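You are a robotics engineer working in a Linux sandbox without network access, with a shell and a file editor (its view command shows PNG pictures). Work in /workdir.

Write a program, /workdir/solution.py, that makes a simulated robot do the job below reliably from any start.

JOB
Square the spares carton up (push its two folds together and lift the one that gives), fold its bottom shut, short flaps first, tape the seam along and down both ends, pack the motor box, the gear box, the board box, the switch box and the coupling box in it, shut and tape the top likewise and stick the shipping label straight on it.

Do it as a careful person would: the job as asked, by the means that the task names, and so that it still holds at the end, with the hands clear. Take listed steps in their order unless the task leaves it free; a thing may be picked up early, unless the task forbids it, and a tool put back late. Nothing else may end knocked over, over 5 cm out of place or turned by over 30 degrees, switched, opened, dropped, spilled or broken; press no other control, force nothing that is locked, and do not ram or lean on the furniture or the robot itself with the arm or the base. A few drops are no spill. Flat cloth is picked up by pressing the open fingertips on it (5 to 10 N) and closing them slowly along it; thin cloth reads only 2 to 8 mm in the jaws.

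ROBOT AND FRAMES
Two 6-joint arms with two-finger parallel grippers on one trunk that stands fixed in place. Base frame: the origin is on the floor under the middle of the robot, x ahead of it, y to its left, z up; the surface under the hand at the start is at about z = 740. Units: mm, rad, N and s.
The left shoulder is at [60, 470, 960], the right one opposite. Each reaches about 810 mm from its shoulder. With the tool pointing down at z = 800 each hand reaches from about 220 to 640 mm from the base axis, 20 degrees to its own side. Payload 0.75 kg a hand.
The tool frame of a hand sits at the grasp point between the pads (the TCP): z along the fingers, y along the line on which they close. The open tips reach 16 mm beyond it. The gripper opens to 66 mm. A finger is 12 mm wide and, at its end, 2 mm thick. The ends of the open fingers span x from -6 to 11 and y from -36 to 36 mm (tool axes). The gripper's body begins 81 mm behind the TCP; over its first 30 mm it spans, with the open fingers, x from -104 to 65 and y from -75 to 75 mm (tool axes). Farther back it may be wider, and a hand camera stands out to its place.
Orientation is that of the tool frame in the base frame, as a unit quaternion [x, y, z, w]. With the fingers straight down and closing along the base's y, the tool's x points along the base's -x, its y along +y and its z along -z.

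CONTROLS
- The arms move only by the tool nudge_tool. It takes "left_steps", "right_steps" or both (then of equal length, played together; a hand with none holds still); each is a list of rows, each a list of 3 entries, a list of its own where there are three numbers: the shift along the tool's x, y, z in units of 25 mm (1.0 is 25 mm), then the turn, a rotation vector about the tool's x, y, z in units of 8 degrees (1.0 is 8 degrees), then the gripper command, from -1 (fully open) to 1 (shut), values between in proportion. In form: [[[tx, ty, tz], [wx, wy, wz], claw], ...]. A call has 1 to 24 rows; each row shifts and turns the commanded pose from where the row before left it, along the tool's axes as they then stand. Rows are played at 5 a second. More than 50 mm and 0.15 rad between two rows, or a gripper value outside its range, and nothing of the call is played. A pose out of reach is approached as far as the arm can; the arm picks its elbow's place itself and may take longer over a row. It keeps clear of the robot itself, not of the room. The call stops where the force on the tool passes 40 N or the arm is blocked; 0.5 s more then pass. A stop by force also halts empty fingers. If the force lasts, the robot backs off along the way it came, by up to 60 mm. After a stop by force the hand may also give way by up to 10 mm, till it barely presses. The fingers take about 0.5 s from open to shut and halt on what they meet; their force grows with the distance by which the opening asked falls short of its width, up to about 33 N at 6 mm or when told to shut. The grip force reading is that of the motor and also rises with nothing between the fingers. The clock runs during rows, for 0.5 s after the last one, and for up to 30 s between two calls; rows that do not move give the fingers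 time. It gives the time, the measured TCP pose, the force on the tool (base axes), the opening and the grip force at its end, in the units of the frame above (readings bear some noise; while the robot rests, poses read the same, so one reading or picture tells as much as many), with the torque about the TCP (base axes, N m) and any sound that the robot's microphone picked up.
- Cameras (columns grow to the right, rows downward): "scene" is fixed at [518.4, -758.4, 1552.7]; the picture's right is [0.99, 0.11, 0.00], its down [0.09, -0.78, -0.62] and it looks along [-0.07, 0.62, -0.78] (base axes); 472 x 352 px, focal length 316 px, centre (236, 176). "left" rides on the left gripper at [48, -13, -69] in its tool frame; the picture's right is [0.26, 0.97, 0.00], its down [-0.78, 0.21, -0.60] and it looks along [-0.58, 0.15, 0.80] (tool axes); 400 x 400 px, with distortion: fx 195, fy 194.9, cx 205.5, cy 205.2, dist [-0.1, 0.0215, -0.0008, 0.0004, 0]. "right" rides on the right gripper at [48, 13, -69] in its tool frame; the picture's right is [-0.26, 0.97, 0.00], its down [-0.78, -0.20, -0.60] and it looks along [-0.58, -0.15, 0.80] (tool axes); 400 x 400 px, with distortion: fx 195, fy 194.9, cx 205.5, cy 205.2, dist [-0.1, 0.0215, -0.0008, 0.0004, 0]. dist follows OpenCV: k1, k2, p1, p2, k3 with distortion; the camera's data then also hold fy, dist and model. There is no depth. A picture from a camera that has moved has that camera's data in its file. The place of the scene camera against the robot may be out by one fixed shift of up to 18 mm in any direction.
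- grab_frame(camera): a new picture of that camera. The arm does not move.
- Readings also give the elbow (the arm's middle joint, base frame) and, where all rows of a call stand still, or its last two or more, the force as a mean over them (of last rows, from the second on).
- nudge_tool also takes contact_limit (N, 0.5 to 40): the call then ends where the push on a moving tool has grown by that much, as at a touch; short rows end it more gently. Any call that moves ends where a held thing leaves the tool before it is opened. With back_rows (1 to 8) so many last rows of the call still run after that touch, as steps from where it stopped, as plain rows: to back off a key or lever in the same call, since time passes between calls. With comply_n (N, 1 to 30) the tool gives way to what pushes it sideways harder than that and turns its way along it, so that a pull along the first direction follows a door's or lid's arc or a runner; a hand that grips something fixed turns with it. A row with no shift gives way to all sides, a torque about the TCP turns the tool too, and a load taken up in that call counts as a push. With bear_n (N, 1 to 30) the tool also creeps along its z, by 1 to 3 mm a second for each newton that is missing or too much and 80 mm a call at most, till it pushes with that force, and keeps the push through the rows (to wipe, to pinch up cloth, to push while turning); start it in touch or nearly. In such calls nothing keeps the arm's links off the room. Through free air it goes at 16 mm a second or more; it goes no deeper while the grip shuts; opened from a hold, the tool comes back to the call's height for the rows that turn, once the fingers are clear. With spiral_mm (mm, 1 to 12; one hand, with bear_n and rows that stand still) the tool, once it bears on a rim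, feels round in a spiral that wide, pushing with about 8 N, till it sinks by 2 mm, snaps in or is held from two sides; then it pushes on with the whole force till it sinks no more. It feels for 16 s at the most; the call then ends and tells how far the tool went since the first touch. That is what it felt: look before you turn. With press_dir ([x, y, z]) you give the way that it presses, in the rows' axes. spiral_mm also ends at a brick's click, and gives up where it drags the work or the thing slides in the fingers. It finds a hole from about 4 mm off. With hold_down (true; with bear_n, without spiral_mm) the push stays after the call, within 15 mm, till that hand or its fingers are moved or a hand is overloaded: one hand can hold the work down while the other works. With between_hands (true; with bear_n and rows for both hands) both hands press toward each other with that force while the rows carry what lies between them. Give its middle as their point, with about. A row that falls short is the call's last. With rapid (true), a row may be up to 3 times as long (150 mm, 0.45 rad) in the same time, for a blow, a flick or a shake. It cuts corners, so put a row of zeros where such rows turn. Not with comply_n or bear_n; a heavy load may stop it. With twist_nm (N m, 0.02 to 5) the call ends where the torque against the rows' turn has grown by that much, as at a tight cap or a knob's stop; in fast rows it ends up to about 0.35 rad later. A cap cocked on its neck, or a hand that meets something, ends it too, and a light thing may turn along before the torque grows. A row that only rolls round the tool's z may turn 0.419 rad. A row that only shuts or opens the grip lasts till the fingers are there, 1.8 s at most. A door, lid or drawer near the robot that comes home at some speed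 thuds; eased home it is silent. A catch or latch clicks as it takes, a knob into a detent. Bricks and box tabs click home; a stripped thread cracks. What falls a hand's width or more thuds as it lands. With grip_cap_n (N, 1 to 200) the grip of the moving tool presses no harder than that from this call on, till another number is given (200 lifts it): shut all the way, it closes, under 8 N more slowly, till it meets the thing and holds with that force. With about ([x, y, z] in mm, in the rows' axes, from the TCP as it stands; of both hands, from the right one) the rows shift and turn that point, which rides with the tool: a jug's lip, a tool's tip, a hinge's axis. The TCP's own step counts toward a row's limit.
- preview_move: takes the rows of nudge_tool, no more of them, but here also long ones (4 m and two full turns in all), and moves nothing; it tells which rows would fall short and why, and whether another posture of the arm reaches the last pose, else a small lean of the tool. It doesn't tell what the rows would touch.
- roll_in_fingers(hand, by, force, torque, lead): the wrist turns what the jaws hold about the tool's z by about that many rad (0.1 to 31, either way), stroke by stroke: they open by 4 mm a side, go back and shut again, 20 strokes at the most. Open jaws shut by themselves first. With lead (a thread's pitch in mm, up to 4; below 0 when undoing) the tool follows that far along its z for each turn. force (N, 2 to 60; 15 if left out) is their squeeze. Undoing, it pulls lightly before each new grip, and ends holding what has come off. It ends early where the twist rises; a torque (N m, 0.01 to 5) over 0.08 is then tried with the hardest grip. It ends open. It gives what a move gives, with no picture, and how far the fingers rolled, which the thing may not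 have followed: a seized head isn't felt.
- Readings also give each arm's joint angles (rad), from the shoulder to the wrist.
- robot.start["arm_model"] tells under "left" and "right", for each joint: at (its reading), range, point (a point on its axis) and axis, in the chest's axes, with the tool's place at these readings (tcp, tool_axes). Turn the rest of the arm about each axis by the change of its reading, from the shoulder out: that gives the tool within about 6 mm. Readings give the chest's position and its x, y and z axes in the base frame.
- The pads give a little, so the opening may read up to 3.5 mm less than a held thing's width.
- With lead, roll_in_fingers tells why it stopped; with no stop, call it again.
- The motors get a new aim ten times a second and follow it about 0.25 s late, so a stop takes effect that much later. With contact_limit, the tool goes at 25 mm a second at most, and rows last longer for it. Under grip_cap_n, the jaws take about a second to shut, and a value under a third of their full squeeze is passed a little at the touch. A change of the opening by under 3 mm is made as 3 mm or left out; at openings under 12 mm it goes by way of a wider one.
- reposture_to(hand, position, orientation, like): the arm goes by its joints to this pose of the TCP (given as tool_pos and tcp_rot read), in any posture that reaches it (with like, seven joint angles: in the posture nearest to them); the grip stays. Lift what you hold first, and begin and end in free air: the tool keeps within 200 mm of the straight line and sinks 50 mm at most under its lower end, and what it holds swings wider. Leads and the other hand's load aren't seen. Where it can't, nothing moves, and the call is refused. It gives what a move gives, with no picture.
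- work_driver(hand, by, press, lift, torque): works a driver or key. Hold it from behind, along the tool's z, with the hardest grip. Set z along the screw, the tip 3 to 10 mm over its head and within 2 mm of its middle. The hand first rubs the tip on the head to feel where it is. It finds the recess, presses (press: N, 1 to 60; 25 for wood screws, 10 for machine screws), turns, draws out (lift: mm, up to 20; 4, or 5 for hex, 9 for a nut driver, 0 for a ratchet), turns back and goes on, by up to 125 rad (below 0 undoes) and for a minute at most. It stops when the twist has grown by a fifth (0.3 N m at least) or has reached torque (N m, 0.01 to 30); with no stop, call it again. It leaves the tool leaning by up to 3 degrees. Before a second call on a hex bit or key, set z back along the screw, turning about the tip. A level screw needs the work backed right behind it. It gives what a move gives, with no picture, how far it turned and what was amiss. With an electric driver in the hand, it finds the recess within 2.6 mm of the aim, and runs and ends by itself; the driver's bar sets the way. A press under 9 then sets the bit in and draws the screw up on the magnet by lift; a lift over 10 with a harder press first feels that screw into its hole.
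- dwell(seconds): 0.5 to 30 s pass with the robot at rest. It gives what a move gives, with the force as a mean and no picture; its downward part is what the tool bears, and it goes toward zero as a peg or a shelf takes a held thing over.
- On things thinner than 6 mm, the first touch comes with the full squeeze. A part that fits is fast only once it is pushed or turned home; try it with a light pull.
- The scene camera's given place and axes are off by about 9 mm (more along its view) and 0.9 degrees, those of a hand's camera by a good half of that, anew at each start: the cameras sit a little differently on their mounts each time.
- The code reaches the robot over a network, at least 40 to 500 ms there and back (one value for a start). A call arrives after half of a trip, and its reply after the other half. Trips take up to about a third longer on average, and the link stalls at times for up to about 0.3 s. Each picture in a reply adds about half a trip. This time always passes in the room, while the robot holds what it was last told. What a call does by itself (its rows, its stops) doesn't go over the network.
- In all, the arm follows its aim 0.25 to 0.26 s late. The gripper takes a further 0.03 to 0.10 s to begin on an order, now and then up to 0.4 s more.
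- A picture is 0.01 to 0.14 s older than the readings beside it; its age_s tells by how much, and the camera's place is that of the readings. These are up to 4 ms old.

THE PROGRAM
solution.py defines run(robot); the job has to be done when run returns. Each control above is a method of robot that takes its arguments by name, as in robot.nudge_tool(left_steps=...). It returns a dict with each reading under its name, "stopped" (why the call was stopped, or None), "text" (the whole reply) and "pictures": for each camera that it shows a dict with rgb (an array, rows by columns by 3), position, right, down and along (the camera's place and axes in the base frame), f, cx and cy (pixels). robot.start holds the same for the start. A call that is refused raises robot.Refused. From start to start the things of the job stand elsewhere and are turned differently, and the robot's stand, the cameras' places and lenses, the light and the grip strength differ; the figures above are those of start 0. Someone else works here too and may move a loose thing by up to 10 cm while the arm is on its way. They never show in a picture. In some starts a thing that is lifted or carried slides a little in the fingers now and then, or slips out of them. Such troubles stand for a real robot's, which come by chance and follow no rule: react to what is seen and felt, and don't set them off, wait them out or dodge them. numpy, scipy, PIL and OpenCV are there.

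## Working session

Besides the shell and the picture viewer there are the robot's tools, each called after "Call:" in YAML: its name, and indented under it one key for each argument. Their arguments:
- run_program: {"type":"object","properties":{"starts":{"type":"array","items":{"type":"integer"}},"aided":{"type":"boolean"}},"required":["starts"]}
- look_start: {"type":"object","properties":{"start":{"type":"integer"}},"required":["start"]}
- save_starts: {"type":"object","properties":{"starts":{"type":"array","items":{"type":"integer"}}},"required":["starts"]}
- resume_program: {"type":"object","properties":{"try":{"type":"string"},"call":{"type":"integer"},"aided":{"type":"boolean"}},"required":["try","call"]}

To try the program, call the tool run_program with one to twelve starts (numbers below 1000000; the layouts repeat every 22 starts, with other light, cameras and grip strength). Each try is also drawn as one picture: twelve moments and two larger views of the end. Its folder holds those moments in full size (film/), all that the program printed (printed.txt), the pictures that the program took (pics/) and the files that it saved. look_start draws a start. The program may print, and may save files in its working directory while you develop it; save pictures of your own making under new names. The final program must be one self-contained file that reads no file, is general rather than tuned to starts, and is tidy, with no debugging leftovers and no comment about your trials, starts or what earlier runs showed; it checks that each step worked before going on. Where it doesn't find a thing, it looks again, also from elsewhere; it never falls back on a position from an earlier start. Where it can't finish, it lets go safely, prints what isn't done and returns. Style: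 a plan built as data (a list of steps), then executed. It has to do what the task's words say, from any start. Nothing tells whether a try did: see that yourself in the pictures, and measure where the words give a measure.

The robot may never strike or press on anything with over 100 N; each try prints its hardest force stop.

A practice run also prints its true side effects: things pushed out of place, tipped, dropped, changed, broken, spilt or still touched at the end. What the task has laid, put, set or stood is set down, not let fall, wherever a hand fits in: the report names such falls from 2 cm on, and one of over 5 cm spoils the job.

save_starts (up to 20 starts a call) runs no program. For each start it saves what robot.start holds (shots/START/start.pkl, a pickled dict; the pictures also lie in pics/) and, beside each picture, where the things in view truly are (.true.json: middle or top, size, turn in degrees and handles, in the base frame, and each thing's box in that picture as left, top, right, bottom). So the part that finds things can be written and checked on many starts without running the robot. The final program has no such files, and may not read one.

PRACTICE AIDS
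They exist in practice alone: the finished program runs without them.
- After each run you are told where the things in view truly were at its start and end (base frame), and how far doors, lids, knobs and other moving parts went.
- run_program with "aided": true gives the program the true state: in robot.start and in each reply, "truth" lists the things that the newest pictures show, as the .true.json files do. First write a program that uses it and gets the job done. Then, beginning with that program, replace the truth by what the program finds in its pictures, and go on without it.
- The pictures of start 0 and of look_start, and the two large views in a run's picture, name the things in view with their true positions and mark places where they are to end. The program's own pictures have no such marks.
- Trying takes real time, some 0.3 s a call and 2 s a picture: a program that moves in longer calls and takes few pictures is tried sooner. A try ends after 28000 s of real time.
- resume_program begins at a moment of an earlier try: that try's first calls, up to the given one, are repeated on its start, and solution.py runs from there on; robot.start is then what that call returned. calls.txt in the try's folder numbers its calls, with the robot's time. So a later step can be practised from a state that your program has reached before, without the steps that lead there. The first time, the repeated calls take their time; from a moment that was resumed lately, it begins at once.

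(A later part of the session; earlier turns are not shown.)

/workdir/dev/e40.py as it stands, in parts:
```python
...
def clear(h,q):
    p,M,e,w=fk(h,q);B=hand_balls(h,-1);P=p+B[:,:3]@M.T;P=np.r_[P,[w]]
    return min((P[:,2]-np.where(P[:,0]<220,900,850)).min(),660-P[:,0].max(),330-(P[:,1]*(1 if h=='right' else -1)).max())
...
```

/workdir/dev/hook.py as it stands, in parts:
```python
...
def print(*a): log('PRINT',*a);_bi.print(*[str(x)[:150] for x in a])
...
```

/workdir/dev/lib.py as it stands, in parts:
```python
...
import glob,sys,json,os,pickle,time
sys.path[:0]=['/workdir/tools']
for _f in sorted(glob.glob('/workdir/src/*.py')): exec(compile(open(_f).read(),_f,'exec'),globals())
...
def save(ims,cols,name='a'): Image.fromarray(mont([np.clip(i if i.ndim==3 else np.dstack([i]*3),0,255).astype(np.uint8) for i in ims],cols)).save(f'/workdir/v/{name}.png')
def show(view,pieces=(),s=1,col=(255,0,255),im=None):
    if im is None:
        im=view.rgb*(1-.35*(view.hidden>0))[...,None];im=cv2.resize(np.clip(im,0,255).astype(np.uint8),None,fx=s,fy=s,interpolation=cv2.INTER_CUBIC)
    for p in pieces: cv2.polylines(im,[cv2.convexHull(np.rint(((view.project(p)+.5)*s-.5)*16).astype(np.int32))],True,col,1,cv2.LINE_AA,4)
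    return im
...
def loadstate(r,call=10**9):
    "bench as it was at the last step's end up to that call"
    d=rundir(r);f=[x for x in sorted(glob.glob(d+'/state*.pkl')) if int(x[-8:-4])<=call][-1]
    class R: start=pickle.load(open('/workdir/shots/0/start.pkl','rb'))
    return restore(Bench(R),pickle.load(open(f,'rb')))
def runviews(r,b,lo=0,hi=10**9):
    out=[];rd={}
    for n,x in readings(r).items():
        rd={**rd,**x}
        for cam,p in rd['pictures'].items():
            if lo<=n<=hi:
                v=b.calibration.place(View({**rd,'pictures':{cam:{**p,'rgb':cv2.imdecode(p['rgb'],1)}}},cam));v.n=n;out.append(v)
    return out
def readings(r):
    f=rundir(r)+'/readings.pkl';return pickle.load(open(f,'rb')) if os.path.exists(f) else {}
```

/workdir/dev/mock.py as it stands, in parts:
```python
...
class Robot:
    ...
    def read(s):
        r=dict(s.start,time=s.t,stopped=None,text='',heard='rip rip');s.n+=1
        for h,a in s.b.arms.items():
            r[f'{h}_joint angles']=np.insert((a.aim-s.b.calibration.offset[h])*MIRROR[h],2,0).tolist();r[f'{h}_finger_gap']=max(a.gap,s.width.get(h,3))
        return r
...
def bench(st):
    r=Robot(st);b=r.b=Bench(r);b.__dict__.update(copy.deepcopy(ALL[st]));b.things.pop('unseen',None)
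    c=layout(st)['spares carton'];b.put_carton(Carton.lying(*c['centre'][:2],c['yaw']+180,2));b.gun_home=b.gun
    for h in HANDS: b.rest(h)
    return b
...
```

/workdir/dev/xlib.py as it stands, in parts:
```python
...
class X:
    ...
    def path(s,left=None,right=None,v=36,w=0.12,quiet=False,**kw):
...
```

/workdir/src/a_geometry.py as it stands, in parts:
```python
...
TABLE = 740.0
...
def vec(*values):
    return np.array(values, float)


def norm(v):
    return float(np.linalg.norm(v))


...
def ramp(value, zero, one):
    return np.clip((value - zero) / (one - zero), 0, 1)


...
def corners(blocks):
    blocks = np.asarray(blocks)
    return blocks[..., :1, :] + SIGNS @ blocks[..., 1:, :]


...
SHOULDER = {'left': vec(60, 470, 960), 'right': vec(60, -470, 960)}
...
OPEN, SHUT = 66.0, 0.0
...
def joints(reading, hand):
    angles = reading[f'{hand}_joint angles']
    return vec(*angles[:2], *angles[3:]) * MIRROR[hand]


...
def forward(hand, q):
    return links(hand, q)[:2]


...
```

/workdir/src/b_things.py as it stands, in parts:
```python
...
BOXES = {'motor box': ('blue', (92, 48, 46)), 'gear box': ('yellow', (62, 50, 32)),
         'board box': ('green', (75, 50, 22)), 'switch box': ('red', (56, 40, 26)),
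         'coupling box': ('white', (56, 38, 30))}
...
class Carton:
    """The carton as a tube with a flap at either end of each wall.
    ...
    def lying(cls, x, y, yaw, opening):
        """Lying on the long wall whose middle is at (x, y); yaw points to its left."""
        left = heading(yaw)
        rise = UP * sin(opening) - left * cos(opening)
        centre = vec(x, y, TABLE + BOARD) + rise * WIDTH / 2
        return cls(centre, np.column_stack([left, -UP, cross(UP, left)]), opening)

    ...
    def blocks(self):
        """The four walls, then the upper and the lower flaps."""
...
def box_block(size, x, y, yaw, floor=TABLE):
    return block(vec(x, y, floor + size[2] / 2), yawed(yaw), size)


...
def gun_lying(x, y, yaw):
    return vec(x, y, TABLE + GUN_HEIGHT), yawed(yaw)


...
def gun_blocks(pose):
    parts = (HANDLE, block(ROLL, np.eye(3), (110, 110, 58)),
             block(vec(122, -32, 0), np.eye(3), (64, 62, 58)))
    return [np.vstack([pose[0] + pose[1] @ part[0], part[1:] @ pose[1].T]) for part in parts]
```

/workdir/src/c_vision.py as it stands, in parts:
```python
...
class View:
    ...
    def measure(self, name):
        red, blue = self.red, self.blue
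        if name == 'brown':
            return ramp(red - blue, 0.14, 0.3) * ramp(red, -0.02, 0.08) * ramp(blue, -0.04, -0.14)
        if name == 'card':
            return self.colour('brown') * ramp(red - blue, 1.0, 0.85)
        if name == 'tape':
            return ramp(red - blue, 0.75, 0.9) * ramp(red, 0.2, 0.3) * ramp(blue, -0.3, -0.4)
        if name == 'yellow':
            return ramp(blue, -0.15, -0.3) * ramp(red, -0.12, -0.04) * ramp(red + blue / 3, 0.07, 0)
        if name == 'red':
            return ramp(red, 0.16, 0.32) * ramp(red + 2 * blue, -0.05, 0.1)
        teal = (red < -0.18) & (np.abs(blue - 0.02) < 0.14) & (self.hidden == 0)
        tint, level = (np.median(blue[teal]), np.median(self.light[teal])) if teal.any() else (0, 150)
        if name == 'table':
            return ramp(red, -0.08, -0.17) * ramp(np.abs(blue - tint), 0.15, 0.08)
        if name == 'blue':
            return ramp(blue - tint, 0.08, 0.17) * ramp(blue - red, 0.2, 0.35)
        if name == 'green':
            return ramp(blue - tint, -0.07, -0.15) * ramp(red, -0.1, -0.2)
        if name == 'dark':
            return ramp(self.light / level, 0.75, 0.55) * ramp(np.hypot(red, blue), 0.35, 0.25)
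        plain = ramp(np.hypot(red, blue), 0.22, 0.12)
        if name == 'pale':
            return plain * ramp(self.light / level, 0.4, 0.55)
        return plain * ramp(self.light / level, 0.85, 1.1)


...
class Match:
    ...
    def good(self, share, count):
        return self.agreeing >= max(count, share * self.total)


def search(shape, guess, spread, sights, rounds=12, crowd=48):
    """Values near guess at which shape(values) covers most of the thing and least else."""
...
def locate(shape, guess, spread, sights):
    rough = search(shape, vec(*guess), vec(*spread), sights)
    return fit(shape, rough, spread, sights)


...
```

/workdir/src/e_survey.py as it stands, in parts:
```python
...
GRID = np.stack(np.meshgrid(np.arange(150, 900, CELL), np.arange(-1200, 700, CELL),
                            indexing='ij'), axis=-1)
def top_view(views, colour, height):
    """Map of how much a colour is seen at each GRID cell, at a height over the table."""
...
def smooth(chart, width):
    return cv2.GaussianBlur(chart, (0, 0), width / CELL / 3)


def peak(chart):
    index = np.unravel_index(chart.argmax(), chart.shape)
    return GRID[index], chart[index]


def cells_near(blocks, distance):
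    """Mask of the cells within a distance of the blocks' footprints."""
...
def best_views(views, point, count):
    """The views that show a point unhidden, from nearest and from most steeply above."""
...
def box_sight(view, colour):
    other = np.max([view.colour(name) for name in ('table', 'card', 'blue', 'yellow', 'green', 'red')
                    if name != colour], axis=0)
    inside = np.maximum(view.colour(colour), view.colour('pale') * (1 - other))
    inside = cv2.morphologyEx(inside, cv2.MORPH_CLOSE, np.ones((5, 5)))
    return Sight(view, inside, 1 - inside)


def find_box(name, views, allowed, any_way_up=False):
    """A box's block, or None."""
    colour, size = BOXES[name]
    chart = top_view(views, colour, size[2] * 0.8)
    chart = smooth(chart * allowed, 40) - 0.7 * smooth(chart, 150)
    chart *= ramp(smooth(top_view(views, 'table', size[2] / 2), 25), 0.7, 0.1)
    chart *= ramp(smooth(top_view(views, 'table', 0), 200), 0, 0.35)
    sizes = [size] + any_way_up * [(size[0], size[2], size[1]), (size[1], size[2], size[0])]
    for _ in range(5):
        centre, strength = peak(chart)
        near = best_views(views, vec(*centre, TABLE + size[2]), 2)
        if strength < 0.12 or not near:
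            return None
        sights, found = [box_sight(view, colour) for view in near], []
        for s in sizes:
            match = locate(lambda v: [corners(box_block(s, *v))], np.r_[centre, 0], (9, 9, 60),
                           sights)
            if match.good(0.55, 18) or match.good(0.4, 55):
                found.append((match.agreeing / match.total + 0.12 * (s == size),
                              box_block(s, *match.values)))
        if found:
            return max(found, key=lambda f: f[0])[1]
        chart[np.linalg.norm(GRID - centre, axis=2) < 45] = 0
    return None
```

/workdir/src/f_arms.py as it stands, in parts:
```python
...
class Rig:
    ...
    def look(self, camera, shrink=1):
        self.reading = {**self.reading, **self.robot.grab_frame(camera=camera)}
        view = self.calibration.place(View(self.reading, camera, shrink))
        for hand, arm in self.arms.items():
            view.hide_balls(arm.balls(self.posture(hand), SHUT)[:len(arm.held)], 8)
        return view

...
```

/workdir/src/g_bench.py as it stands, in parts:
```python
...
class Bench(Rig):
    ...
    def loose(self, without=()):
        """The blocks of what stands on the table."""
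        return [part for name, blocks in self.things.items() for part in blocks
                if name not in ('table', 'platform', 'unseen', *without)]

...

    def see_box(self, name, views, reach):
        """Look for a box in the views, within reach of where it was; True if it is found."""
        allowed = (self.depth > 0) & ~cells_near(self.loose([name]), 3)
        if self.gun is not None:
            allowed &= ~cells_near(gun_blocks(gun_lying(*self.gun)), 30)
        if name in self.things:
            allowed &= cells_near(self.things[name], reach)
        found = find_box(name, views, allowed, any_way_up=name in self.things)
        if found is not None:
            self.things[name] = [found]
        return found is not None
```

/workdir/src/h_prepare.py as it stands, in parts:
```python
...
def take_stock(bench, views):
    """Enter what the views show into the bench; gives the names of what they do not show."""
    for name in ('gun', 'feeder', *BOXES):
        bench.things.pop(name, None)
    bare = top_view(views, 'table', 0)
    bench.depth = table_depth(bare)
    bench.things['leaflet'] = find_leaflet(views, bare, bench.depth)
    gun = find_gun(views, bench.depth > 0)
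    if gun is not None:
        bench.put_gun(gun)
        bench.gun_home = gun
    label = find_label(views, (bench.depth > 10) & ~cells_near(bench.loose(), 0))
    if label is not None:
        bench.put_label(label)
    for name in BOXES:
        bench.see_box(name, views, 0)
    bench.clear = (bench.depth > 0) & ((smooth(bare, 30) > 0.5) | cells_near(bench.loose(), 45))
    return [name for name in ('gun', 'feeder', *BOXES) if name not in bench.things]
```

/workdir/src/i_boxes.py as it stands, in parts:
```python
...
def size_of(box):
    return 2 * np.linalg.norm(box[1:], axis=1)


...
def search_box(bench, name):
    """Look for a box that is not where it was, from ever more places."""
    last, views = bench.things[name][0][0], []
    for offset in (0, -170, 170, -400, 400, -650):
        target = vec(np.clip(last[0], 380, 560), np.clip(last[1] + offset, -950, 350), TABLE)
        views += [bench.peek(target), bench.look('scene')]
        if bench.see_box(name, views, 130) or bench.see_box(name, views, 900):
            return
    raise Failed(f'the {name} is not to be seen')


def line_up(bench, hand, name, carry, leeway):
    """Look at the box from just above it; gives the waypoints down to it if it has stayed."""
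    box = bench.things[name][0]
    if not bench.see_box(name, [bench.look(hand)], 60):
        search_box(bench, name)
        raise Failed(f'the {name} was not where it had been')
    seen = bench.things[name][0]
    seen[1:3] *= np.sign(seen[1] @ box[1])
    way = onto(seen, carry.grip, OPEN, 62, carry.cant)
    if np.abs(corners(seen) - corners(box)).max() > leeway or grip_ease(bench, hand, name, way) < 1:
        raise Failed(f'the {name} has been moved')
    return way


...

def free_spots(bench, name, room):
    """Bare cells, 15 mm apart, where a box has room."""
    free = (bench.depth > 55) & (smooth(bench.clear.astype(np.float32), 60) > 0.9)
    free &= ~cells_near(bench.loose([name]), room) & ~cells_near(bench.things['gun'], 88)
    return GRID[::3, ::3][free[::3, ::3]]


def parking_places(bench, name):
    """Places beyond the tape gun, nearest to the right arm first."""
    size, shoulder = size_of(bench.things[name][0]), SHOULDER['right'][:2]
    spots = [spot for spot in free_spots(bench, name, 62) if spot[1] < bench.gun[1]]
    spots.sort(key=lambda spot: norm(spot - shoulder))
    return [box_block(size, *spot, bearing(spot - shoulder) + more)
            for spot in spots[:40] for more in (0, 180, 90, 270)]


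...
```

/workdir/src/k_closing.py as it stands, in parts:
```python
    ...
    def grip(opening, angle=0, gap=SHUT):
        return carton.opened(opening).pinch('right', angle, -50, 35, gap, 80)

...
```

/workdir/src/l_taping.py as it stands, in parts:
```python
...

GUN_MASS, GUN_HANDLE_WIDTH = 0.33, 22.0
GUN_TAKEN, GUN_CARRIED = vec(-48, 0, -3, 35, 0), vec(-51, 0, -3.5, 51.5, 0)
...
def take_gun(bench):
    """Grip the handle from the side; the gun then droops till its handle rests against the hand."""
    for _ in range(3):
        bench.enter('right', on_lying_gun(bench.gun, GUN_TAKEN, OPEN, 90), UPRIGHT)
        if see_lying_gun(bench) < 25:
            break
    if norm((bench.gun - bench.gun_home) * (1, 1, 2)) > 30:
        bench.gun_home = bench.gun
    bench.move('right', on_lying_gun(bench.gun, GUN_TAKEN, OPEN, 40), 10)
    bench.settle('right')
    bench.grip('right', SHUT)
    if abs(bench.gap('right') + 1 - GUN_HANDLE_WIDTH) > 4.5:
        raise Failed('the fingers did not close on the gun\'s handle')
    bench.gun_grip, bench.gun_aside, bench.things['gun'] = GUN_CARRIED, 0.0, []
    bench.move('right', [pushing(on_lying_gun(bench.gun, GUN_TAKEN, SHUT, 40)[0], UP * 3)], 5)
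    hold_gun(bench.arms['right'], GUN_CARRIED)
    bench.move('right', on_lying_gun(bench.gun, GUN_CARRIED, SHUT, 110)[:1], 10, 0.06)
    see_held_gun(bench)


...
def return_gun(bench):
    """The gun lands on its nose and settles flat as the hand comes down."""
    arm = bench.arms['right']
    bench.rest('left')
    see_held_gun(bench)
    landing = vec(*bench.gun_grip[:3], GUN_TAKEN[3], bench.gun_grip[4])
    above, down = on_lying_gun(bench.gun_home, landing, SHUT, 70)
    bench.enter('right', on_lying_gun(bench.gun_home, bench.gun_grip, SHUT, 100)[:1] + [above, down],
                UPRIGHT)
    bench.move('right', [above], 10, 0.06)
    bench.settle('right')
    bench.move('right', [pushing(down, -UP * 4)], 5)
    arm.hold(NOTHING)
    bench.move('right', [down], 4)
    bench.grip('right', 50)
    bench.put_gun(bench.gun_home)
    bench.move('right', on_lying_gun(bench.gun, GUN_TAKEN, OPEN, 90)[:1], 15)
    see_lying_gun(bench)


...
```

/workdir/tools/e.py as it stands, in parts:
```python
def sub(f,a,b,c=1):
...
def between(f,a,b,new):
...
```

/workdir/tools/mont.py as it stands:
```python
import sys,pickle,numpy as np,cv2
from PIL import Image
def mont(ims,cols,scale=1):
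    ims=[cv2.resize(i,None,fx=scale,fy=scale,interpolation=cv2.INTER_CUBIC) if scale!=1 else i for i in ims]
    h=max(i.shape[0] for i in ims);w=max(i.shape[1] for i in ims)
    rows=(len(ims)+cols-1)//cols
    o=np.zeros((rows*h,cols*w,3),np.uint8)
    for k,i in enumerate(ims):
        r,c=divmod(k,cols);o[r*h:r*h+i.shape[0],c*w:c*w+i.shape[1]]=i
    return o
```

View /workdir/v/a.png

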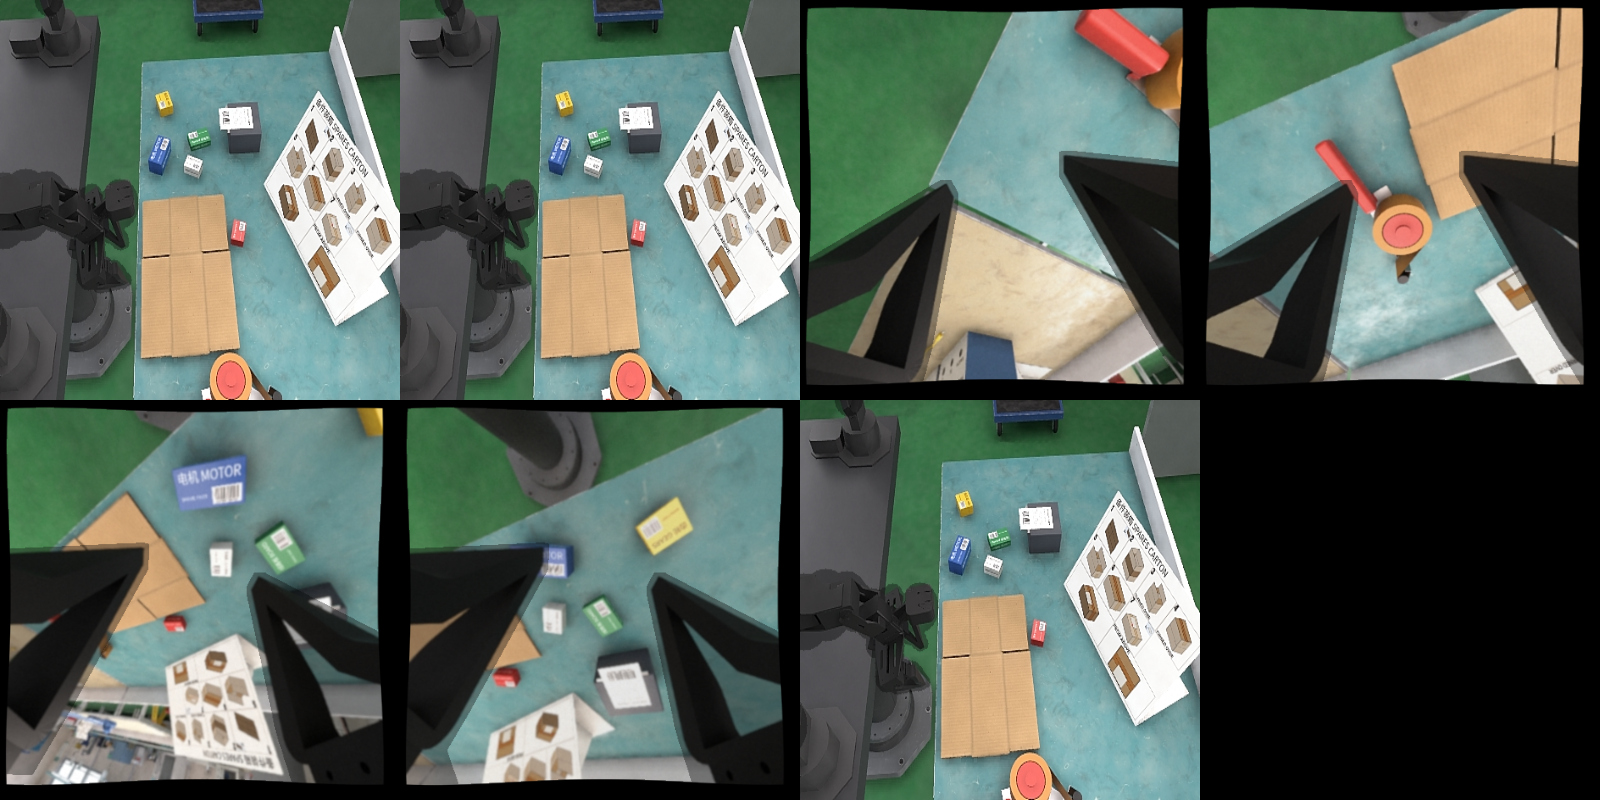

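```bash
cd /workdir && cat tools/e.py && cat > /tmp/e1.py <<'E'
import sys;sys.path.insert(0,'/workdir/tools')
from e import *
sub('c_',"""        if name == 'blue':
""","""        if name == 'clutter':
            return 1 - self.colour('table')
        if name == 'blue':
""")
sub('h_',"""    bench.clear = (bench.depth > 0) & ((smooth(bare, 30) > 0.5) | cells_near(bench.loose(), 45))
""","""    clutter = smooth(top_view(views, 'clutter', 0), 30) > 0.5
    bench.clear = (bench.depth > 0) & (~clutter | cells_near(bench.loose(), 45))
""")
between('e_',"def find_box(",None,'''def find_box(name, views, allowed, sizes):
    """The block of a box that lies with one of the sizes, the likeliest first; or None."""
    colour, height = BOXES[name][0], sizes[0][2]
    chart = top_view(views, colour, height * 0.8)
    chart = smooth(chart * allowed, 40) - 0.7 * smooth(chart, 150)
    chart *= ramp(smooth(top_view(views, 'table', height / 2), 25), 0.7, 0.1)
    chart *= ramp(smooth(top_view(views, 'table', 0), 200), 0, 0.35)
    for _ in range(5):
        centre, strength = peak(chart)
        near = best_views(views, vec(*centre, TABLE + height), 2)
        if strength < 0.12 or not near:
            return None
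        sights, found = [box_sight(view, colour) for view in near], []
        for size in sizes:
            match = locate(lambda v: [corners(box_block(size, *v))], np.r_[centre, 0, TABLE],
                           (9, 9, 60, 2), sights)
            if abs(match.values[3] - TABLE) < 14 and (match.good(0.55, 18) or match.good(0.4, 55)):
                merit = match.agreeing / match.total - abs(match.values[3] - TABLE) / 60
                found.append((merit + 0.15 * (size is sizes[0]), box_block(size, *match.values[:3])))
        if found:
            return max(found, key=lambda f: f[0])[1]
        chart[np.linalg.norm(GRID - centre, axis=2) < 45] = 0
    return None
''')
between('g_',"    def see_box(",None,'''    def see_box(self, name, views, reach, sizes):
        """Look for a box in the views, within reach of where it was; True if it is found."""
        allowed = (self.depth > 0) & ~cells_near(self.loose([name]), 3)
        if self.gun is not None:
            allowed &= ~cells_near(gun_blocks(gun_lying(*self.gun)), 30)
        if name in self.things:
            allowed &= cells_near(self.things[name], reach)
        found = find_box(name, views, allowed, sizes)
        if found is not None:
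            self.things[name] = [found]
        return found is not None
''')
sub('h_',"""    for name in BOXES:
        bench.see_box(name, views, 0)""","""    for name, (_, size) in BOXES.items():
        bench.see_box(name, views, 0, [size])""")
sub('i_',"""    last, views = bench.things[name][0][0], []
""","""    last, views, (a, b, c) = bench.things[name][0][0], [], BOXES[name][1]
    ways_up = [(a, b, c), (a, c, b), (b, c, a)]
""")
sub('i_',"if bench.see_box(name, views, 130) or bench.see_box(name, views, 900):","if any(bench.see_box(name, views, reach, ways_up) for reach in (130, 900)):")
sub('i_',"bench.see_box(name, [bench.look(hand)], 60)","bench.see_box(name, [bench.look(hand)], 60, [size_of(box)])")
between('i_',"def free_spots(","def parking_places",'''def free_spots(bench, name, room):
    """Bare cells, 15 mm apart, where a box has room and leaves room to take the tape gun."""
    radius = norm(size_of(bench.things[name][0])[:2]) / 2
    free = (bench.depth > radius + 5) & (smooth(bench.clear.astype(np.float32), 60) > 0.9)
    free &= ~cells_near(bench.loose([name]), room) & ~cells_near(bench.things['gun'], radius + 36)
    free &= ~cells_near(bench.things['gun'][:1], radius + 54)
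    return GRID[::3, ::3][free[::3, ::3]]


''')
sub('l_',"GUN_MASS, GUN_HANDLE_WIDTH = 0.33, 22.0","GUN_MASS, GUN_HANDLE_WIDTH, GUN_GAP = 0.33, 22.0, 54.0")
sub('l_',"GUN_TAKEN, OPEN,","GUN_TAKEN, GUN_GAP,",0)
sub('l_',"bench.grip('right', 50)","bench.grip('right', GUN_GAP)")
E
python /tmp/e1.py; cat > /tmp/b5.py <<'E'
exec(open('/workdir/dev/lib.py').read())
done={}
for d in sorted(glob.glob('/workdir/runs/10[2345]_start*'))[::-1]:
    run=os.path.basename(d);L=int(run.split('start')[1])%22
    if L in done or L%2!=int(sys.argv[1]): continue
    log=open(d+'/log.txt').read();import re
    m=re.search(r'== clear the boxes.*call (\d+)',log)
    if not m: continue
    n=int(m[1]);n0=int(re.search(r'== find the things.*call (\d+)',log)[1]);b=loadstate(run,n);V=runviews(run,b,n0+1,n)
    miss=take_stock(b,V);done[L]=1;out=[]
    T=b.truth;err=[round(norm(b.things[x][0][0][:2]-T[x]['centre'][:2])) for x in BOXES if x in T and x in b.things]
    for order in (list(BOXES),list(BOXES)[::-1]):
        c=copy.copy(b);c.things=dict(b.things);o=[]
        for name in order:
            P=parking_places(c,name)
            if not P: o.append(None);continue
            c.things[name]=[P[0]];o.append(round(norm(P[0][0][:2]-SHOULDER['right'][:2])))
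        out.append(o)
    print(L,run,miss,err,b.gun,out,flush=True)
E
python /tmp/b5.py 0 > /tmp/o0 & python /tmp/b5.py 1 > /tmp/o1; wait; sort -n /tmp/o0 /tmp/o1
```

```text
def sub(f,a,b,c=1):
    f=f if '/' in f else [x for x in __import__('glob').glob('/workdir/src/*.py') if x.split('/')[-1].startswith(f)][0]
    s=open(f).read();assert a in s,(f,a);open(f,'w').write(s.replace(a,b) if c==0 else s.replace(a,b,c))
def between(f,a,b,new):
    f=f if '/' in f else [x for x in __import__('glob').glob('/workdir/src/*.py') if x.split('/')[-1].startswith(f)][0]
    s=open(f).read();i=s.index(a);j=s.index(b,i) if b else len(s);open(f,'w').write(s[:i]+new+s[j:])
0 103_start0 [] [2, 2, 4, 3, 4] [ 528.  -641.9   11.7] [[463, 522, 558, 580, 595], [442, 510, 533, 589, 590]]
1 105_start1 [] [10, 11, 10, 12, 10] [ 515.8 -540.7   11.8] [[381, 444, 474, 498, 558], [360, 432, 448, 508, 548]]
2 103_start2 [] [4, 6, 5, 7, 6] [ 520.6 -648.1   10.3] [[474, 534, 537, 590, 615], [432, 508, 524, 584, 591]]
4 105_start4 [] [7, 3, 9, 7, 6] [ 524.4 -600.4   10.2] [[421, 484, 512, 538, 568], [400, 472, 488, 549, 561]]
6 103_start6 [] [5, 6, 3, 6, 9] [ 473.9 -691.6   10.8] [[462, 516, 566, 576, 587], [441, 496, 539, 561, 592]]
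8 105_start8 [] [4, 3, 4, 2, 2] [ 529.4 -595.8   10.7] [[432, 497, 521, 549, 575], [400, 476, 492, 559, 575]]
10 105_start10 [] [6, 6, 7, 6, 5] [ 469.8 -739.5   11.4] [[500, 548, 606, 612, 615], [479, 528, 575, 602, 636]]
12 105_start12 [] [5, 4, 4, 2, 5] [ 479.  -741.3   11.1] [[521, 549, 613, 620, 632], [487, 540, 586, 602, 636]]
13 105_start13 [] [2, 2, 2, 2, 3] [ 422.4 -694.4   10.5] [[439, 485, 547, 549, 552], [418, 465, 512, 539, 563]]
14 105_start14 [] [7, 6, 5, 10, 6] [ 521.2 -691.8   12.2] [[488, 549, 587, 613, 615], [467, 538, 562, 601, 624]]
15 104_start15 [] [10, 11, 11, 11, 11] [ 464.2 -594.3   10.3] [[390, 447, 479, 506, 521], [348, 423, 441, 502, 506]]
16 105_start16 [] [4, 4, 5, 4, 4] [ 575.9 -544.4   10.9] [[430, 484, 528, 546, 615], [409, 464, 501, 555, 603]]
17 104_start17 [] [3, 6, 3, 3, 3] [ 518.5 -698.1   10.5] [[500, 538, 612, 609, 633], [467, 538, 562, 609, 624]]
18 105_start18 [] [2, 2, 5, 3, 3] [ 517.6 -699.1   10.3] [[500, 538, 600, 609, 615], [467, 538, 562, 609, 624]]
19 105_start19 [] [7, 7, 8, 6, 7] [ 484.3 -640.8   15.3] [[446, 485, 551, 539, 561], [413, 485, 508, 538, 571]]
20 105_start20 [] [7, 7, 8, 7, 9] [ 475.8 -649.    10.2] [[425, 485, 526, 551, 551], [404, 474, 500, 546, 561]]
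21 105_start21 [] [2, 3, 2, 3, 3] [ 469.7 -748.6   10.1] [[513, 540, 612, 614, 624], [492, 530, 586, 601, 629]]Traceback (most recent call last):
  File "/tmp/b5.py", line 15, in <module>
    P=parking_places(c,name)
  File "/workdir/src/i_boxes.py", line 242, in parking_places
    size, shoulder = size_of(bench.things[name][0]), SHOULDER['right'][:2]
                             ~~~~~~~~~~~~^^^^^^
KeyError: 'motor box'
```

```bash
cd /workdir && cat > /tmp/b6.py <<'E'
exec(open('/workdir/dev/lib.py').read())
import re
for i,d in enumerate(sorted(glob.glob('/workdir/runs/10[345]_start*'))):
    run=os.path.basename(d)
    if i%2!=int(sys.argv[1]): continue
    log=open(d+'/log.txt').read()
    m=re.search(r'== clear the boxes.*call (\d+)',log)
    if not m: continue
    n=int(m[1]);n0=int(re.search(r'== find the things.*call (\d+)',log)[1]);b=loadstate(run,n);V=runviews(run,b,n0+1,n)
    miss=take_stock(b,V);T=b.truth
    E=np.array([b.things[x][0][0][:2]-T[x]['centre'][:2] for x in BOXES if x in T and x in b.things]);off=np.median(E,0)
    R=readings(run);base=dict(b.things);errs=[];fails=[]
    calls=[int(x)-1 for x in re.findall(r'#(\d+) t\d+ take_box:\d+',log)]
    for k in calls:
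        if not R[k]['pictures'] or 'scene' in R[k]['pictures']: continue
        v=runviews(run,b,k,k)[0];tcp=forward(v.camera,v.joints[v.camera])[0]
        Ts=[t for t in R[k].get('truth') or [] if t['name'] in BOXES]
        if not Ts: continue
        t=min(Ts,key=lambda t:norm(t['centre'][:2]-tcp[:2]));name=t['name']
        if norm(t['centre'][:2]-tcp[:2])>25 or t['tilt']>10: continue
        true=box_block(BOXES[name][1],*t['centre'][:2],t['yaw'])
        b.things={'table':base['table'],name:[true]}
        ok=b.see_box(name,[v],60,[BOXES[name][1]]);f=b.things[name][0]
        if ok: errs.append(round(np.abs(f[0][:2]-true[0][:2]-off).max()))
        else: fails.append((k,name))
    print(run,miss,round(np.abs(E-off).max()),'n',len(errs),'worst',sorted(errs)[-4:],fails,flush=True)
E
time (python /tmp/b6.py 0 > /tmp/o0 & python /tmp/b6.py 1 > /tmp/o1; wait); sort /tmp/o0 /tmp/o1
```

```text
Traceback (most recent call last):
  File "/tmp/b6.py", line 23, in <module>
    ok=b.see_box(name,[v],60,[BOXES[name][1]]);f=b.things[name][0]
  File "/workdir/src/g_bench.py", line 117, in see_box
    allowed = (self.depth > 0) & ~cells_near(self.loose([name]), 3)
                                  ~~~~~~~~~~^^^^^^^^^^^^^^^^^^^^^^^
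  File "/workdir/src/e_survey.py", line 42, in cells_near
    for points in corners(blocks):
                  ~~~~~~~^^^^^^^^
  File "/workdir/src/a_geometry.py", line 141, in corners
    return blocks[..., :1, :] + SIGNS @ blocks[..., 1:, :]
           ~~~~~~^^^^^^^^^^^^
IndexError: too many indices for array: array is 1-dimensional, but 2 were indexed
Traceback (most recent call last):
  File "/tmp/b6.py", line 23, in <module>
    ok=b.see_box(name,[v],60,[BOXES[name][1]]);f=b.things[name][0]
  File "/workdir/src/g_bench.py", line 117, in see_box
    allowed = (self.depth > 0) & ~cells_near(self.loose([name]), 3)
                                  ~~~~~~~~~~^^^^^^^^^^^^^^^^^^^^^^^
  File "/workdir/src/e_survey.py", line 42, in cells_near
    for points in corners(blocks):
                  ~~~~~~~^^^^^^^^
  File "/workdir/src/a_geometry.py", line 141, in corners
    return blocks[..., :1, :] + SIGNS @ blocks[..., 1:, :]
           ~~~~~~^^^^^^^^^^^^
IndexError: too many indices for array: array is 1-dimensional, but 2 were indexed

real	0m2.084s
user	0m3.621s
sys	0m0.254s
```

```bash
cd /workdir && cat src/j_erect.py; sed -n '/== square the carton/,$p' runs/105_start21/log.txt | cut -c1-220 | head -48
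```

```text
# ------------------------------------------------ steps: squaring the carton

def lying_place(carton):
    return vec(*carton.wall('front')[0][:2], carton.yaw)


def see_lying(bench, free_hands=HANDS, doubt=(8, 8, 3, 8), opening=None):
    """Find the lying carton anew; gives by how much it is off where it was thought to be."""
    before = lying_place(bench.carton)
    bench.see_carton(lambda v: Carton.lying(*v[:3], max(v[3], FLAT_OPENING)),
                     (*before, opening or bench.carton.opening), doubt, free_hands)
    return norm((lying_place(bench.carton) - before) * (1, 1, 4))


def squaring_ways(carton, gauge=26.0, roll=20.0):
    """Each hand's waypoints to close in on the two folds, squeeze them and raise the right one.

    A flat carton gives only if it is pushed right at its creases. The fingertips meet them by
    sliding on the table: the left hand is rolled onto a corner of its tip, and the right one
    stands on its rear finger, so that the opening gauge sets the height of the front one.
    """
    left, yaw, first = carton.axes[:, 0], carton.yaw, carton.opening
    origin = vec(*lying_place(carton)[:2], TABLE)
    lean, gap, below = (20, gauge, 0) if first < 9 else (-4, SHUT, 8)

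    def stop(clear, above, force, dip=50):
        axes = axes_zy(heading(yaw + 180, dip), left) @ yawed(roll)
        point = origin + left * (LENGTH / 2 + BOARD + clear) + UP * above
        return point - axes @ vec(3, 0, TIP), axes, SHUT, -left * force - UP * min(force, 3)

    def lift(opening, clear, above, force):
        axes = axes_zy(heading(yaw, 90 - lean * (1 - opening / 200)), left)
        radius = WIDTH - 5 * ramp(opening, 14, 35) * (not below)
        point = origin - left * (LENGTH / 2 + radius * cos(opening) + clear)
        point = point + UP * (BOARD + radius * sin(opening) - below + above)
        return point - axes @ vec(0, gap / 2 + 2, TIP), axes, gap, left * force

    openings = [first, max(first, 8)] + [max(first, a) for a in (12, 25, 35, 50, 60, 70, 80, 91)]
    forces = np.interp(openings, (14, 25, 35, 50, 70), (18, 14, 8, 3.5, 1.3))
    forces[:2] = np.minimum(forces[:2], 6)
    sunk = -4 * (not below)
    return {'left': [stop(14, 70, 0), stop(14, 12, 0), stop(11, -1, 0), stop(2, -1, 0.5)]
            + [stop(0, -1, force / 2, 50 - a / 20) for a, force in zip(openings, forces)]
            + [stop(26, 2, 0, 45), stop(60, 100, 0, 45)],
            'right': [lift(first, 14, 70, 0), lift(first, 14, 12, 0), lift(first, 12, sunk, 0),
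                      lift(first, 2, sunk, 0)]
            + [lift(a, 0, sunk * (a == first), force) for a, force in zip(openings, forces)]}


def tipping(lying, standing, clearance):
    """The tube on its way from lying to standing."""
    stages = []
    for centre, axes in [(lying.centre, lying.axes)] + blend((lying.centre, lying.axes),
                                                             (standing.centre, standing.axes), 6):
        tube = Carton(centre, axes)
        tube.centre = centre + UP * (TABLE + clearance - corners(tube.blocks())[..., 2].min())
        stages.append(tube)
    return stages[:-1] + [replace(standing, centre=standing.centre + UP * 12), standing]


def back_flap_grip(carton, gap=SHUT):
    return carton.pinch('back', carton.upper[3], 78, 52, gap, 73)


def standing_way(bench, lying):
    """The left hand's waypoints to pinch the squared tube's top flap and stand it on the site."""
    obstacles = bench.loose(['carton']) + [PLATFORM]
    standing = Carton.standing(*bench.site)
    for clearance in (25, 55, 90):
        stages = tipping(lying, standing, clearance)
        room = min(room_between(tube.opened(opening).blocks(), obstacles)
                   for tube in stages[1:-1] for opening in (90, 60))
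        if room > 15:
            break
    grip = back_flap_grip(lying, OPEN)
    return [drawn_back(grip, 70, OPEN), grip] + [back_flap_grip(tube) for tube in stages], room


def erecting_ease(bench, carton, floor):
    """The margin by which the lying carton can be squared and stood up; floor cuts it short."""
    blocks = carton.blocks()
    on_table = cell_value(bench.depth, corners(blocks[:4]).reshape(-1, 3)).min() + 10
    ease = min(on_table, room_between(blocks, bench.loose(['carton']) + [PLATFORM]))
    for hand, way in squaring_ways(carton).items():
        if ease > floor:
            ease = min(ease, bench.ease(hand, way, (), ('arm', 'carton', 'table')))
    if ease > floor:
        way, room = standing_way(bench, Carton.lying(*lying_place(carton), 90))
        ease = min(ease, room, bench.ease('left', way, (), ('arm', 'carton')))
    return ease


def push_track(start, side, offset, slant, length):
    """The flat carton's places, and the fingertip's points, in a push on one of its four edges."""
    half = vec(LENGTH / 2 + WIDTH / 2 + BOARD, LONG_CREASE + FLAP, 0)
    contact = yawed(90 * side) @ vec(1, offset, 0) * half
    force = heading(90 * side + 180 + slant)
    rate = np.degrees(cross(contact, force)[2] / 150 ** 2)
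    yaw = start[2]
    middle, track = vec(*start[:2], TABLE + 3) - heading(yaw) * WIDTH / 2, []
    for _ in range(length // 10 + 1):
        place = vec(*(middle + heading(yaw) * WIDTH / 2)[:2], yaw)
        track.append((place, middle + yawed(yaw) @ contact, heading(yaw + 90 * side)))
        middle, yaw = middle + yawed(yaw + rate * 5) @ force * 10, yaw + rate * 10
    return track


def pushing_way(track, roll):
    way = [(point + outward * 5 + UP * TIP, axes_zy(-UP, outward * roll), SHUT, -outward)
           for _, point, outward in track]
    before, after = shifted(way[0][:3], track[0][2] * 12), shifted(way[-1][:3], track[-1][2] * 10)
    return [shifted(before, UP * 70), before] + way + [after, shifted(after, UP * 70)]


def squaring_place(bench):
    """The nearest place where both hands can work on the flat carton."""
    places = np.array(list(itertools.product(range(340, 521, 20), range(-300, -99, 20),
                                             range(80, 126, 9))), float)
    distances = np.linalg.norm((places - lying_place(bench.carton)) * (1, 1, 3), axis=1)
    for margin, place in itertools.product((12, 6, 3), places[np.argsort(distances)]):
        if erecting_ease(bench, Carton.lying(*place, FLAT_OPENING), margin) > margin:
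            return place
    raise Failed('no place to square the carton')


def plan_push(bench, goal):
    """The hand, its waypoints and the carton's new place for the push that ends nearest to goal."""
    start, obstacles = lying_place(bench.carton), bench.loose(['carton'])
    least = min(room_between(bench.carton.blocks(), obstacles), 12) - 4
    tracks = [push_track(start, *push, 180) for push in itertools.product(
        range(4), np.linspace(-0.8, 0.8, 9), (0, -14, 14, -28, 28))]
    tracks = [track[:end] for track in tracks for end in range(2, len(track) + 1)]
    for track in sorted(tracks, key=lambda track: norm((track[-1][0] - goal) * (1, 1, 3)))[:400]:
        for hand, roll in itertools.product(HANDS[::-1], (1, -1)):
            way = pushing_way(track, roll)
            if (bench.ease(hand, way, ['table'], ('arm', 'carton'), UPRIGHT) > 4
                    and all(room_between(Carton.lying(*place, FLAT_OPENING).blocks(), obstacles)
                            > least for place, _, _ in track[::-3])):
                return hand, way, track[-1][0]
    raise Failed('no way to push the flat carton')


def slide_carton(bench):
    """Push the flat carton to where both hands can work on it."""
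    for _ in range(7):
        if erecting_ease(bench, bench.carton, 2) > 2:
            return
        hand, way, place = plan_push(bench, squaring_place(bench))
        bench.make_way(hand, way)
        bench.enter(hand, way, UPRIGHT)
        if see_lying(bench, ()) < 8:
            bench.move(hand, way[1:], 16)
            bench.put_carton(Carton.lying(*place, FLAT_OPENING))
            see_lying(bench, doubt=(14, 14, 6, 2))
    raise Failed('the flat carton does not slide to where it can be squared')


def square_carton(bench):
    """Push the two folds together and lift the right one till the walls stand square."""
    slide_carton(bench)
    gauge, bench.gauges = bench.gauges[0], np.roll(bench.gauges, -1)
    for hand, way in squaring_ways(bench.carton, gauge).items():
        bench.make_way(hand, way)
        bench.enter(hand, way)
    if see_lying(bench, ()) > 25:
        raise Failed('the carton has been moved')
    ways = squaring_ways(bench.carton, gauge)
    left = bench.carton.axes[:, 0]

    def go(stages, stride):
        bench.together({hand: way[stages] for hand, way in ways.items()}, stride)

    go(np.s_[1:2], 15)
    go(np.s_[2:7], 4)
    if bench.lag('right') @ left > 28:
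        raise Failed('the finger slid off the fold')
    go(np.s_[7:9], 7)
    if bench.lag('right') @ left < -9:
        go(np.s_[5:0:-1], 10)
        raise Failed('the fold did not give')
    go(np.s_[9:14], 8)
    bench.put_carton(Carton.lying(*lying_place(bench.carton), 90))
    bench.move('left', ways['left'][14:15], 10)
    bench.move('left', ways['left'][15:], 25)
    see_lying(bench, (), (10, 10, 6, 8))
    if abs(bench.carton.opening - 90) > 15:
        raise Failed('the carton is not square')


def pinch_flap(bench, hand, grip):
    bench.move(hand, [grip], 15)
    bench.grip(hand, SHUT)
    if not 1 < bench.gap(hand) < 6.5:
        raise Failed('the fingers did not get the flap')


def stand_carton(bench):
    """Take the squared tube by a flap and stand it on the site, its bottom flaps up."""
    way, left = standing_way(bench, bench.carton)[0], bench.carton.axes[:, 0]
    bench.enter('left', way)
    pinch_flap(bench, 'left', way[1])
    bench.shift('right', UP * 20 - left * 35)
    bench.shift('right', UP * 40 - left * 50)
    bench.rest('right')
    bench.move('left', way[2:-1], 20, 0.08)
    bench.move('left', [pushing(way[-1], -UP * 2)], 6)
    if bench.gap('left') < 1:
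        raise Slipped('the carton is gone from the fingers')
    bench.put_carton(Carton.standing(*bench.site).opened(58))
    let_go(bench, 'left', OPEN, 90)


def erect_carton(bench):
    """A tube that an earlier try has let go has sagged again, or has landed on its end."""
    before = bench.carton
    try:
        if before.axes[2, 2] < 0.5:
            see_lying(bench, doubt=(8, 8, 3, 14), opening=min(before.opening, 30))
    except Failed:
        bench.put_carton(Carton.standing(*bench.site).opened(50))
        try:
            see_standing(bench, doubt=(25, 25, 10))
        except Failed:
            bench.put_carton(before)
            raise
    if bench.carton.axes[2, 2] > 0.5:
        return
    square_carton(bench)
    stand_carton(bench)
== square the carton and stand it up () call 193 t316
  #194 see [ 519.8 -338.    70.6    2. ] -> [ 519.8 -338.    70.6   -4.9] front [ 519.8 -338.   742. ] | truth backW 178
  #196 see [ 519.8 -338.    70.6    2. ] -> [ 519.8 -338.1   70.6    0.3] front [ 519.8 -338.1  742. ] | truth backW 178; leftW 2; rightW 2
#197 t338 slide_carton:1906 | r lag(1,3,1) r1 g0.0 F(0,0,0) est(1,0,0) rd5
  #198 see [ 418.9 -270.3   86.9    2. ] -> [ 418.2 -291.    92.4    2. ] front [ 418.2 -291.   742. ] | truth backW 178; leftW 2; rightW 2
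  #200 see [ 418.2 -291.    92.4    2. ] -> [ 417.6 -291.9   92.4    2.5] front [ 417.6 -291.9  742. ] | truth backW 178; leftW 2; rightW 2
#201 t349 slide_carton:1906 | r lag(-1,0,2) r0 g0.0 F(0,0,0) est(0,0,-4) rd7
  #202 see [ 452.  -218.8   92.8    2. ] -> [ 445.7 -230.8   92.8    1.6] front [ 445.7 -230.8  742. ] | truth backW 178; leftW 2; rightW 2
  #206 see [ 445.7 -230.8   92.8    2. ] -> [ 445.8 -231.2   92.7    2.5] front [ 445.8 -231.2  742. ] | truth backW 178; leftW 2
#207 t362 go:1925 | l lag(-2,-2,-1) r0 g0.0 F(0,0,0) est(0,1,1) rd12 | r lag(-2,2,0) r0 g22.0 F(0,0,0) est(-1,0,-1) rd3
#208 t367 go:1925 | l lag(1,1,-2) r1 g0.0 F(0,-9,-3) est(1,-10,-2) rd10 | r lag(-6,4,4) r2 g19.6 F(-1,18,0) est(4,17,-8) rd19
#209 t370 go:1925 | l lag(2,2,-2) r0 g0.0 F(0,-4,-3) est(0,-5,-3) rd15 | r lag(-1,-1,5) r1 g20.8 F(0,8,0) est(3,8,-6) rd14
#210 t375 go:1925 | l lag(2,4,-2) r0 g0.0 F(0,-1,-1) est(0,-2,-1) rd16 | r lag(0,1,6) r1 g21.6 F(0,1,0) est(1,2,-4) rd10
#211 t376 square_carton:1937 | l lag(0,5,-5) r0 g0.0 F(0,0,0) est(0,0,0) rd21
#212 t378 square_carton:1938 | l lag(3,3,-3) r0 g0.0 F(0,0,0) est(-1,1,1) rd16
  #213 see [ 445.8 -231.2   92.7   90. ] -> [ 448.2 -146.    93.   103.4] front [ 448.2 -146.   742. ] | truth backW 94; rightW 86
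#216 t390 pinch_flap:1945 stand_carton:1955 | l lag(-1,-2,-2) r0 g66.0 F(0,0,0) est(3,-5,0) rd10
#217 t391 grip:1161 pinch_flap:1946 | l lag(-1,-3,-4) r1 g0.0 F(0,0,0) est(2,-3,1) rd10
PRINT trouble in "square the carton and stand it up": the fingers did not get the flap
#218 t393 back_off:2834 | l lag(0,-3,-2) r0 g30.0 F(0,0,0) est(-2,3,1) rd10
  #227 see FAILED guess [ 448.2 -146.    93.    30. ] | truth  [528, -120, 805] y-108.0 t32; backW 148; leftW 32; rightW 32
  #234 see FAILED guess [ 428.5 -136.2  128.7   50. ] | truth  [528, -120, 805] y-108.0 t32; backW 148; leftW 32; rightW 32
PRINT trouble in "square the carton and stand it up": the carton does not show where or as it should be
  #241 see FAILED guess [ 448.2 -146.    93.    30. ] | truth  [528, -120, 805] y-108.0 t32; backW 148; leftW 32; rightW 32
  #248 see FAILED guess [ 428.5 -136.2  128.7   50. ] | truth  [528, -120, 805] y-108.0 t32; backW 148; leftW 32; rightW 32
PRINT trouble in "square the carton and stand it up": the carton does not show where or as it should be
  #255 see FAILED guess [ 448.2 -146.    93.    30. ] | truth  [528, -120, 805] y-108.0 t32; backW 148; leftW 32; rightW 32
  #262 see FAILED guess [ 428.5 -136.2  128.7   50. ] | truth  [528, -120, 805] y-108.0 t32; backW 148; leftW 32; rightW 32
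PRINT trouble in "square the carton and stand it up": the carton does not show where or as it should be
  #269 see FAILED guess [ 448.2 -146.    93.    30. ] | truth  [528, -120, 805] y-108.0 t32; backW 148; leftW 32; rightW 32
  #276 see FAILED guess [ 428.5 -136.2  128.7   50. ] | truth  [528, -120, 805] y-108.0 t32; backW 148; leftW 32; rightW 32
PRINT trouble in "square the carton and stand it up": the carton does not show where or as it should be
  #283 see FAILED guess [ 448.2 -146.    93.    30. ] | truth  [528, -120, 805] y-108.0 t32; backW 148; leftW 32; rightW 32
  #290 see FAILED guess [ 428.5 -136.2  128.7   50. ] | truth  [528, -120, 805] y-108.0 t32; backW 148; leftW 32; rightW 32
PRINT trouble in "square the carton and stand it up": the carton does not show where or as it should be
   cpu 19 site [ 447.1 -191.3  128.7]
MARK 291
    snap 292:  [528, -120, 805] y-108.0 t32
PRINT not done: square the carton and stand it up; spread the long flaps; fold the bottom shut; take the tape gun; tape the bottom; put the tape gun back; check the tape; choose a site for packing; turn the carton over; 
```

```bash
cd /workdir && sed -i "s/b.things={'table':base\['table'\],name/b.things={'table':base['table'],'feeder':base['feeder'],name/" /tmp/b6.py; cat > /tmp/b7.py <<'E'
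exec(open('/workdir/dev/lib.py').read())
run='105_start21';b=loadstate(run,193);R=readings(run)
ims=[]
for v in runviews(run,b,206,227):
    print(v.n,v.camera,[(t['name'][13:],t.get('centre'),t.get('yaw'),t.get('now')) for t in R[v.n].get('truth') or [] if 'spares' in t['name'] and 'flap' not in t['name']])
    c=Carton.lying(448.2,-146,93,103.4) if v.n>206 else Carton.lying(445.8,-231,92.7,2)
    ims.append(cv2.resize(show(v,corners(c.blocks()[:4])),(472,352)))
save(ims,3)
E
python /tmp/b7.py; (python /tmp/b6.py 0 > /tmp/o0 & python /tmp/b6.py 1 > /tmp/o1; wait); sort /tmp/o0 /tmp/o1
```

```text
206 scene [(' inside', None, -87.0, None), (' left wall', [443.0, -191.0, 749.0], None, 2.0), (' back wall', [455.0, -396.0, 752.0], None, 178.0)]
213 scene [(' right wall', [453.0, -308.0, 836.0], None, 86.5), (' back wall', [448.0, -229.0, 958.0], None, 93.5)]
222 scene [(' inside', None, -108.0, None)]
223 scene [(' inside', None, -108.0, None)]
225 right [('', [528.0, -120.0, 805.0], -108.0, None), (' inside', None, -108.0, None), (' back wall', [474.0, -283.0, 809.0], None, 148.2), (' left wall', [533.0, -104.0, 872.0], None, 31.8), (' right wall', [469.0, -298.0, 742.0], None, 31.8)]
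226 scene [('', [528.0, -120.0, 805.0], -108.0, None), (' inside', None, -108.0, None), (' back wall', [474.0, -283.0, 809.0], None, 148.2), (' left wall', [533.0, -104.0, 872.0], None, 31.8), (' right wall', [469.0, -298.0, 742.0], None, 31.8)]
227 scene [('', [528.0, -120.0, 805.0], -108.0, None), (' inside', None, -108.0, None), (' back wall', [474.0, -283.0, 809.0], None, 148.2), (' left wall', [533.0, -104.0, 872.0], None, 31.8), (' right wall', [469.0, -298.0, 742.0], None, 31.8)]
103_start0 [] 1 n 7 worst [1, 1, 1, 2] []
103_start1 [] 3 n 8 worst [2, 2, 2, 2] []
103_start10 [] 3 n 7 worst [3, 4, 4, 5] []
103_start11 [] 3 n 9 worst [2, 2, 2, 2] []
103_start2 [] 3 n 7 worst [4, 4, 4, 4] []
103_start3 [] 1 n 8 worst [2, 2, 2, 2] []
103_start4 [] 6 n 8 worst [2, 2, 2, 4] []
103_start5 [] 1 n 7 worst [4, 4, 4, 5] [(47, 'switch box')]
103_start6 [] 3 n 7 worst [1, 1, 1, 2] []
103_start7 [] 2 n 9 worst [1, 1, 1, 2] []
103_start8 [] 2 n 8 worst [2, 2, 2, 2] []
103_start9 ['motor box'] 3 n 8 worst [3, 3, 3, 3] []
104_start12 [] 4 n 7 worst [1, 2, 3, 3] []
104_start13 [] 2 n 8 worst [2, 2, 2, 3] []
104_start14 [] 4 n 7 worst [3, 3, 5, 5] []
104_start15 [] 1 n 11 worst [2, 2, 2, 3] [(43, 'coupling box')]
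104_start16 [] 1 n 7 worst [1, 1, 1, 2] []
104_start17 [] 4 n 14 worst [6, 7, 7, 7] []
104_start18 [] 4 n 7 worst [2, 3, 3, 3] []
104_start19 [] 1 n 6 worst [2, 2, 3, 3] []
104_start20 [] 2 n 9 worst [3, 3, 3, 4] []
104_start21 [] 2 n 5 worst [1, 1, 1, 1] []
104_start4 [] 5 n 8 worst [3, 3, 4, 4] []
105_start1 [] 2 n 16 worst [2, 2, 2, 3] []
105_start10 [] 6 n 16 worst [5, 6, 7, 7] []
105_start12 [] 3 n 24 worst [5, 6, 6, 6] []
105_start13 [] 1 n 23 worst [2, 2, 2, 2] [(140, 'coupling box')]
105_start14 [] 3 n 12 worst [3, 3, 3, 4] [(136, 'switch box')]
105_start16 [] 1 n 160 worst [2, 2, 2, 2] []
105_start18 [] 3 n 5 worst [1, 1, 1, 2] []
105_start19 [] 1 n 14 worst [2, 2, 4, 4] []
105_start20 [] 2 n 13 worst [2, 3, 5, 5] [(66, 'switch box')]
105_start21 [] 1 n 16 worst [2, 2, 2, 3] []
105_start4 [] 6 n 26 worst [8, 8, 8, 9] []
105_start8 [] 1 n 28 worst [5, 5, 5, 5] []
```

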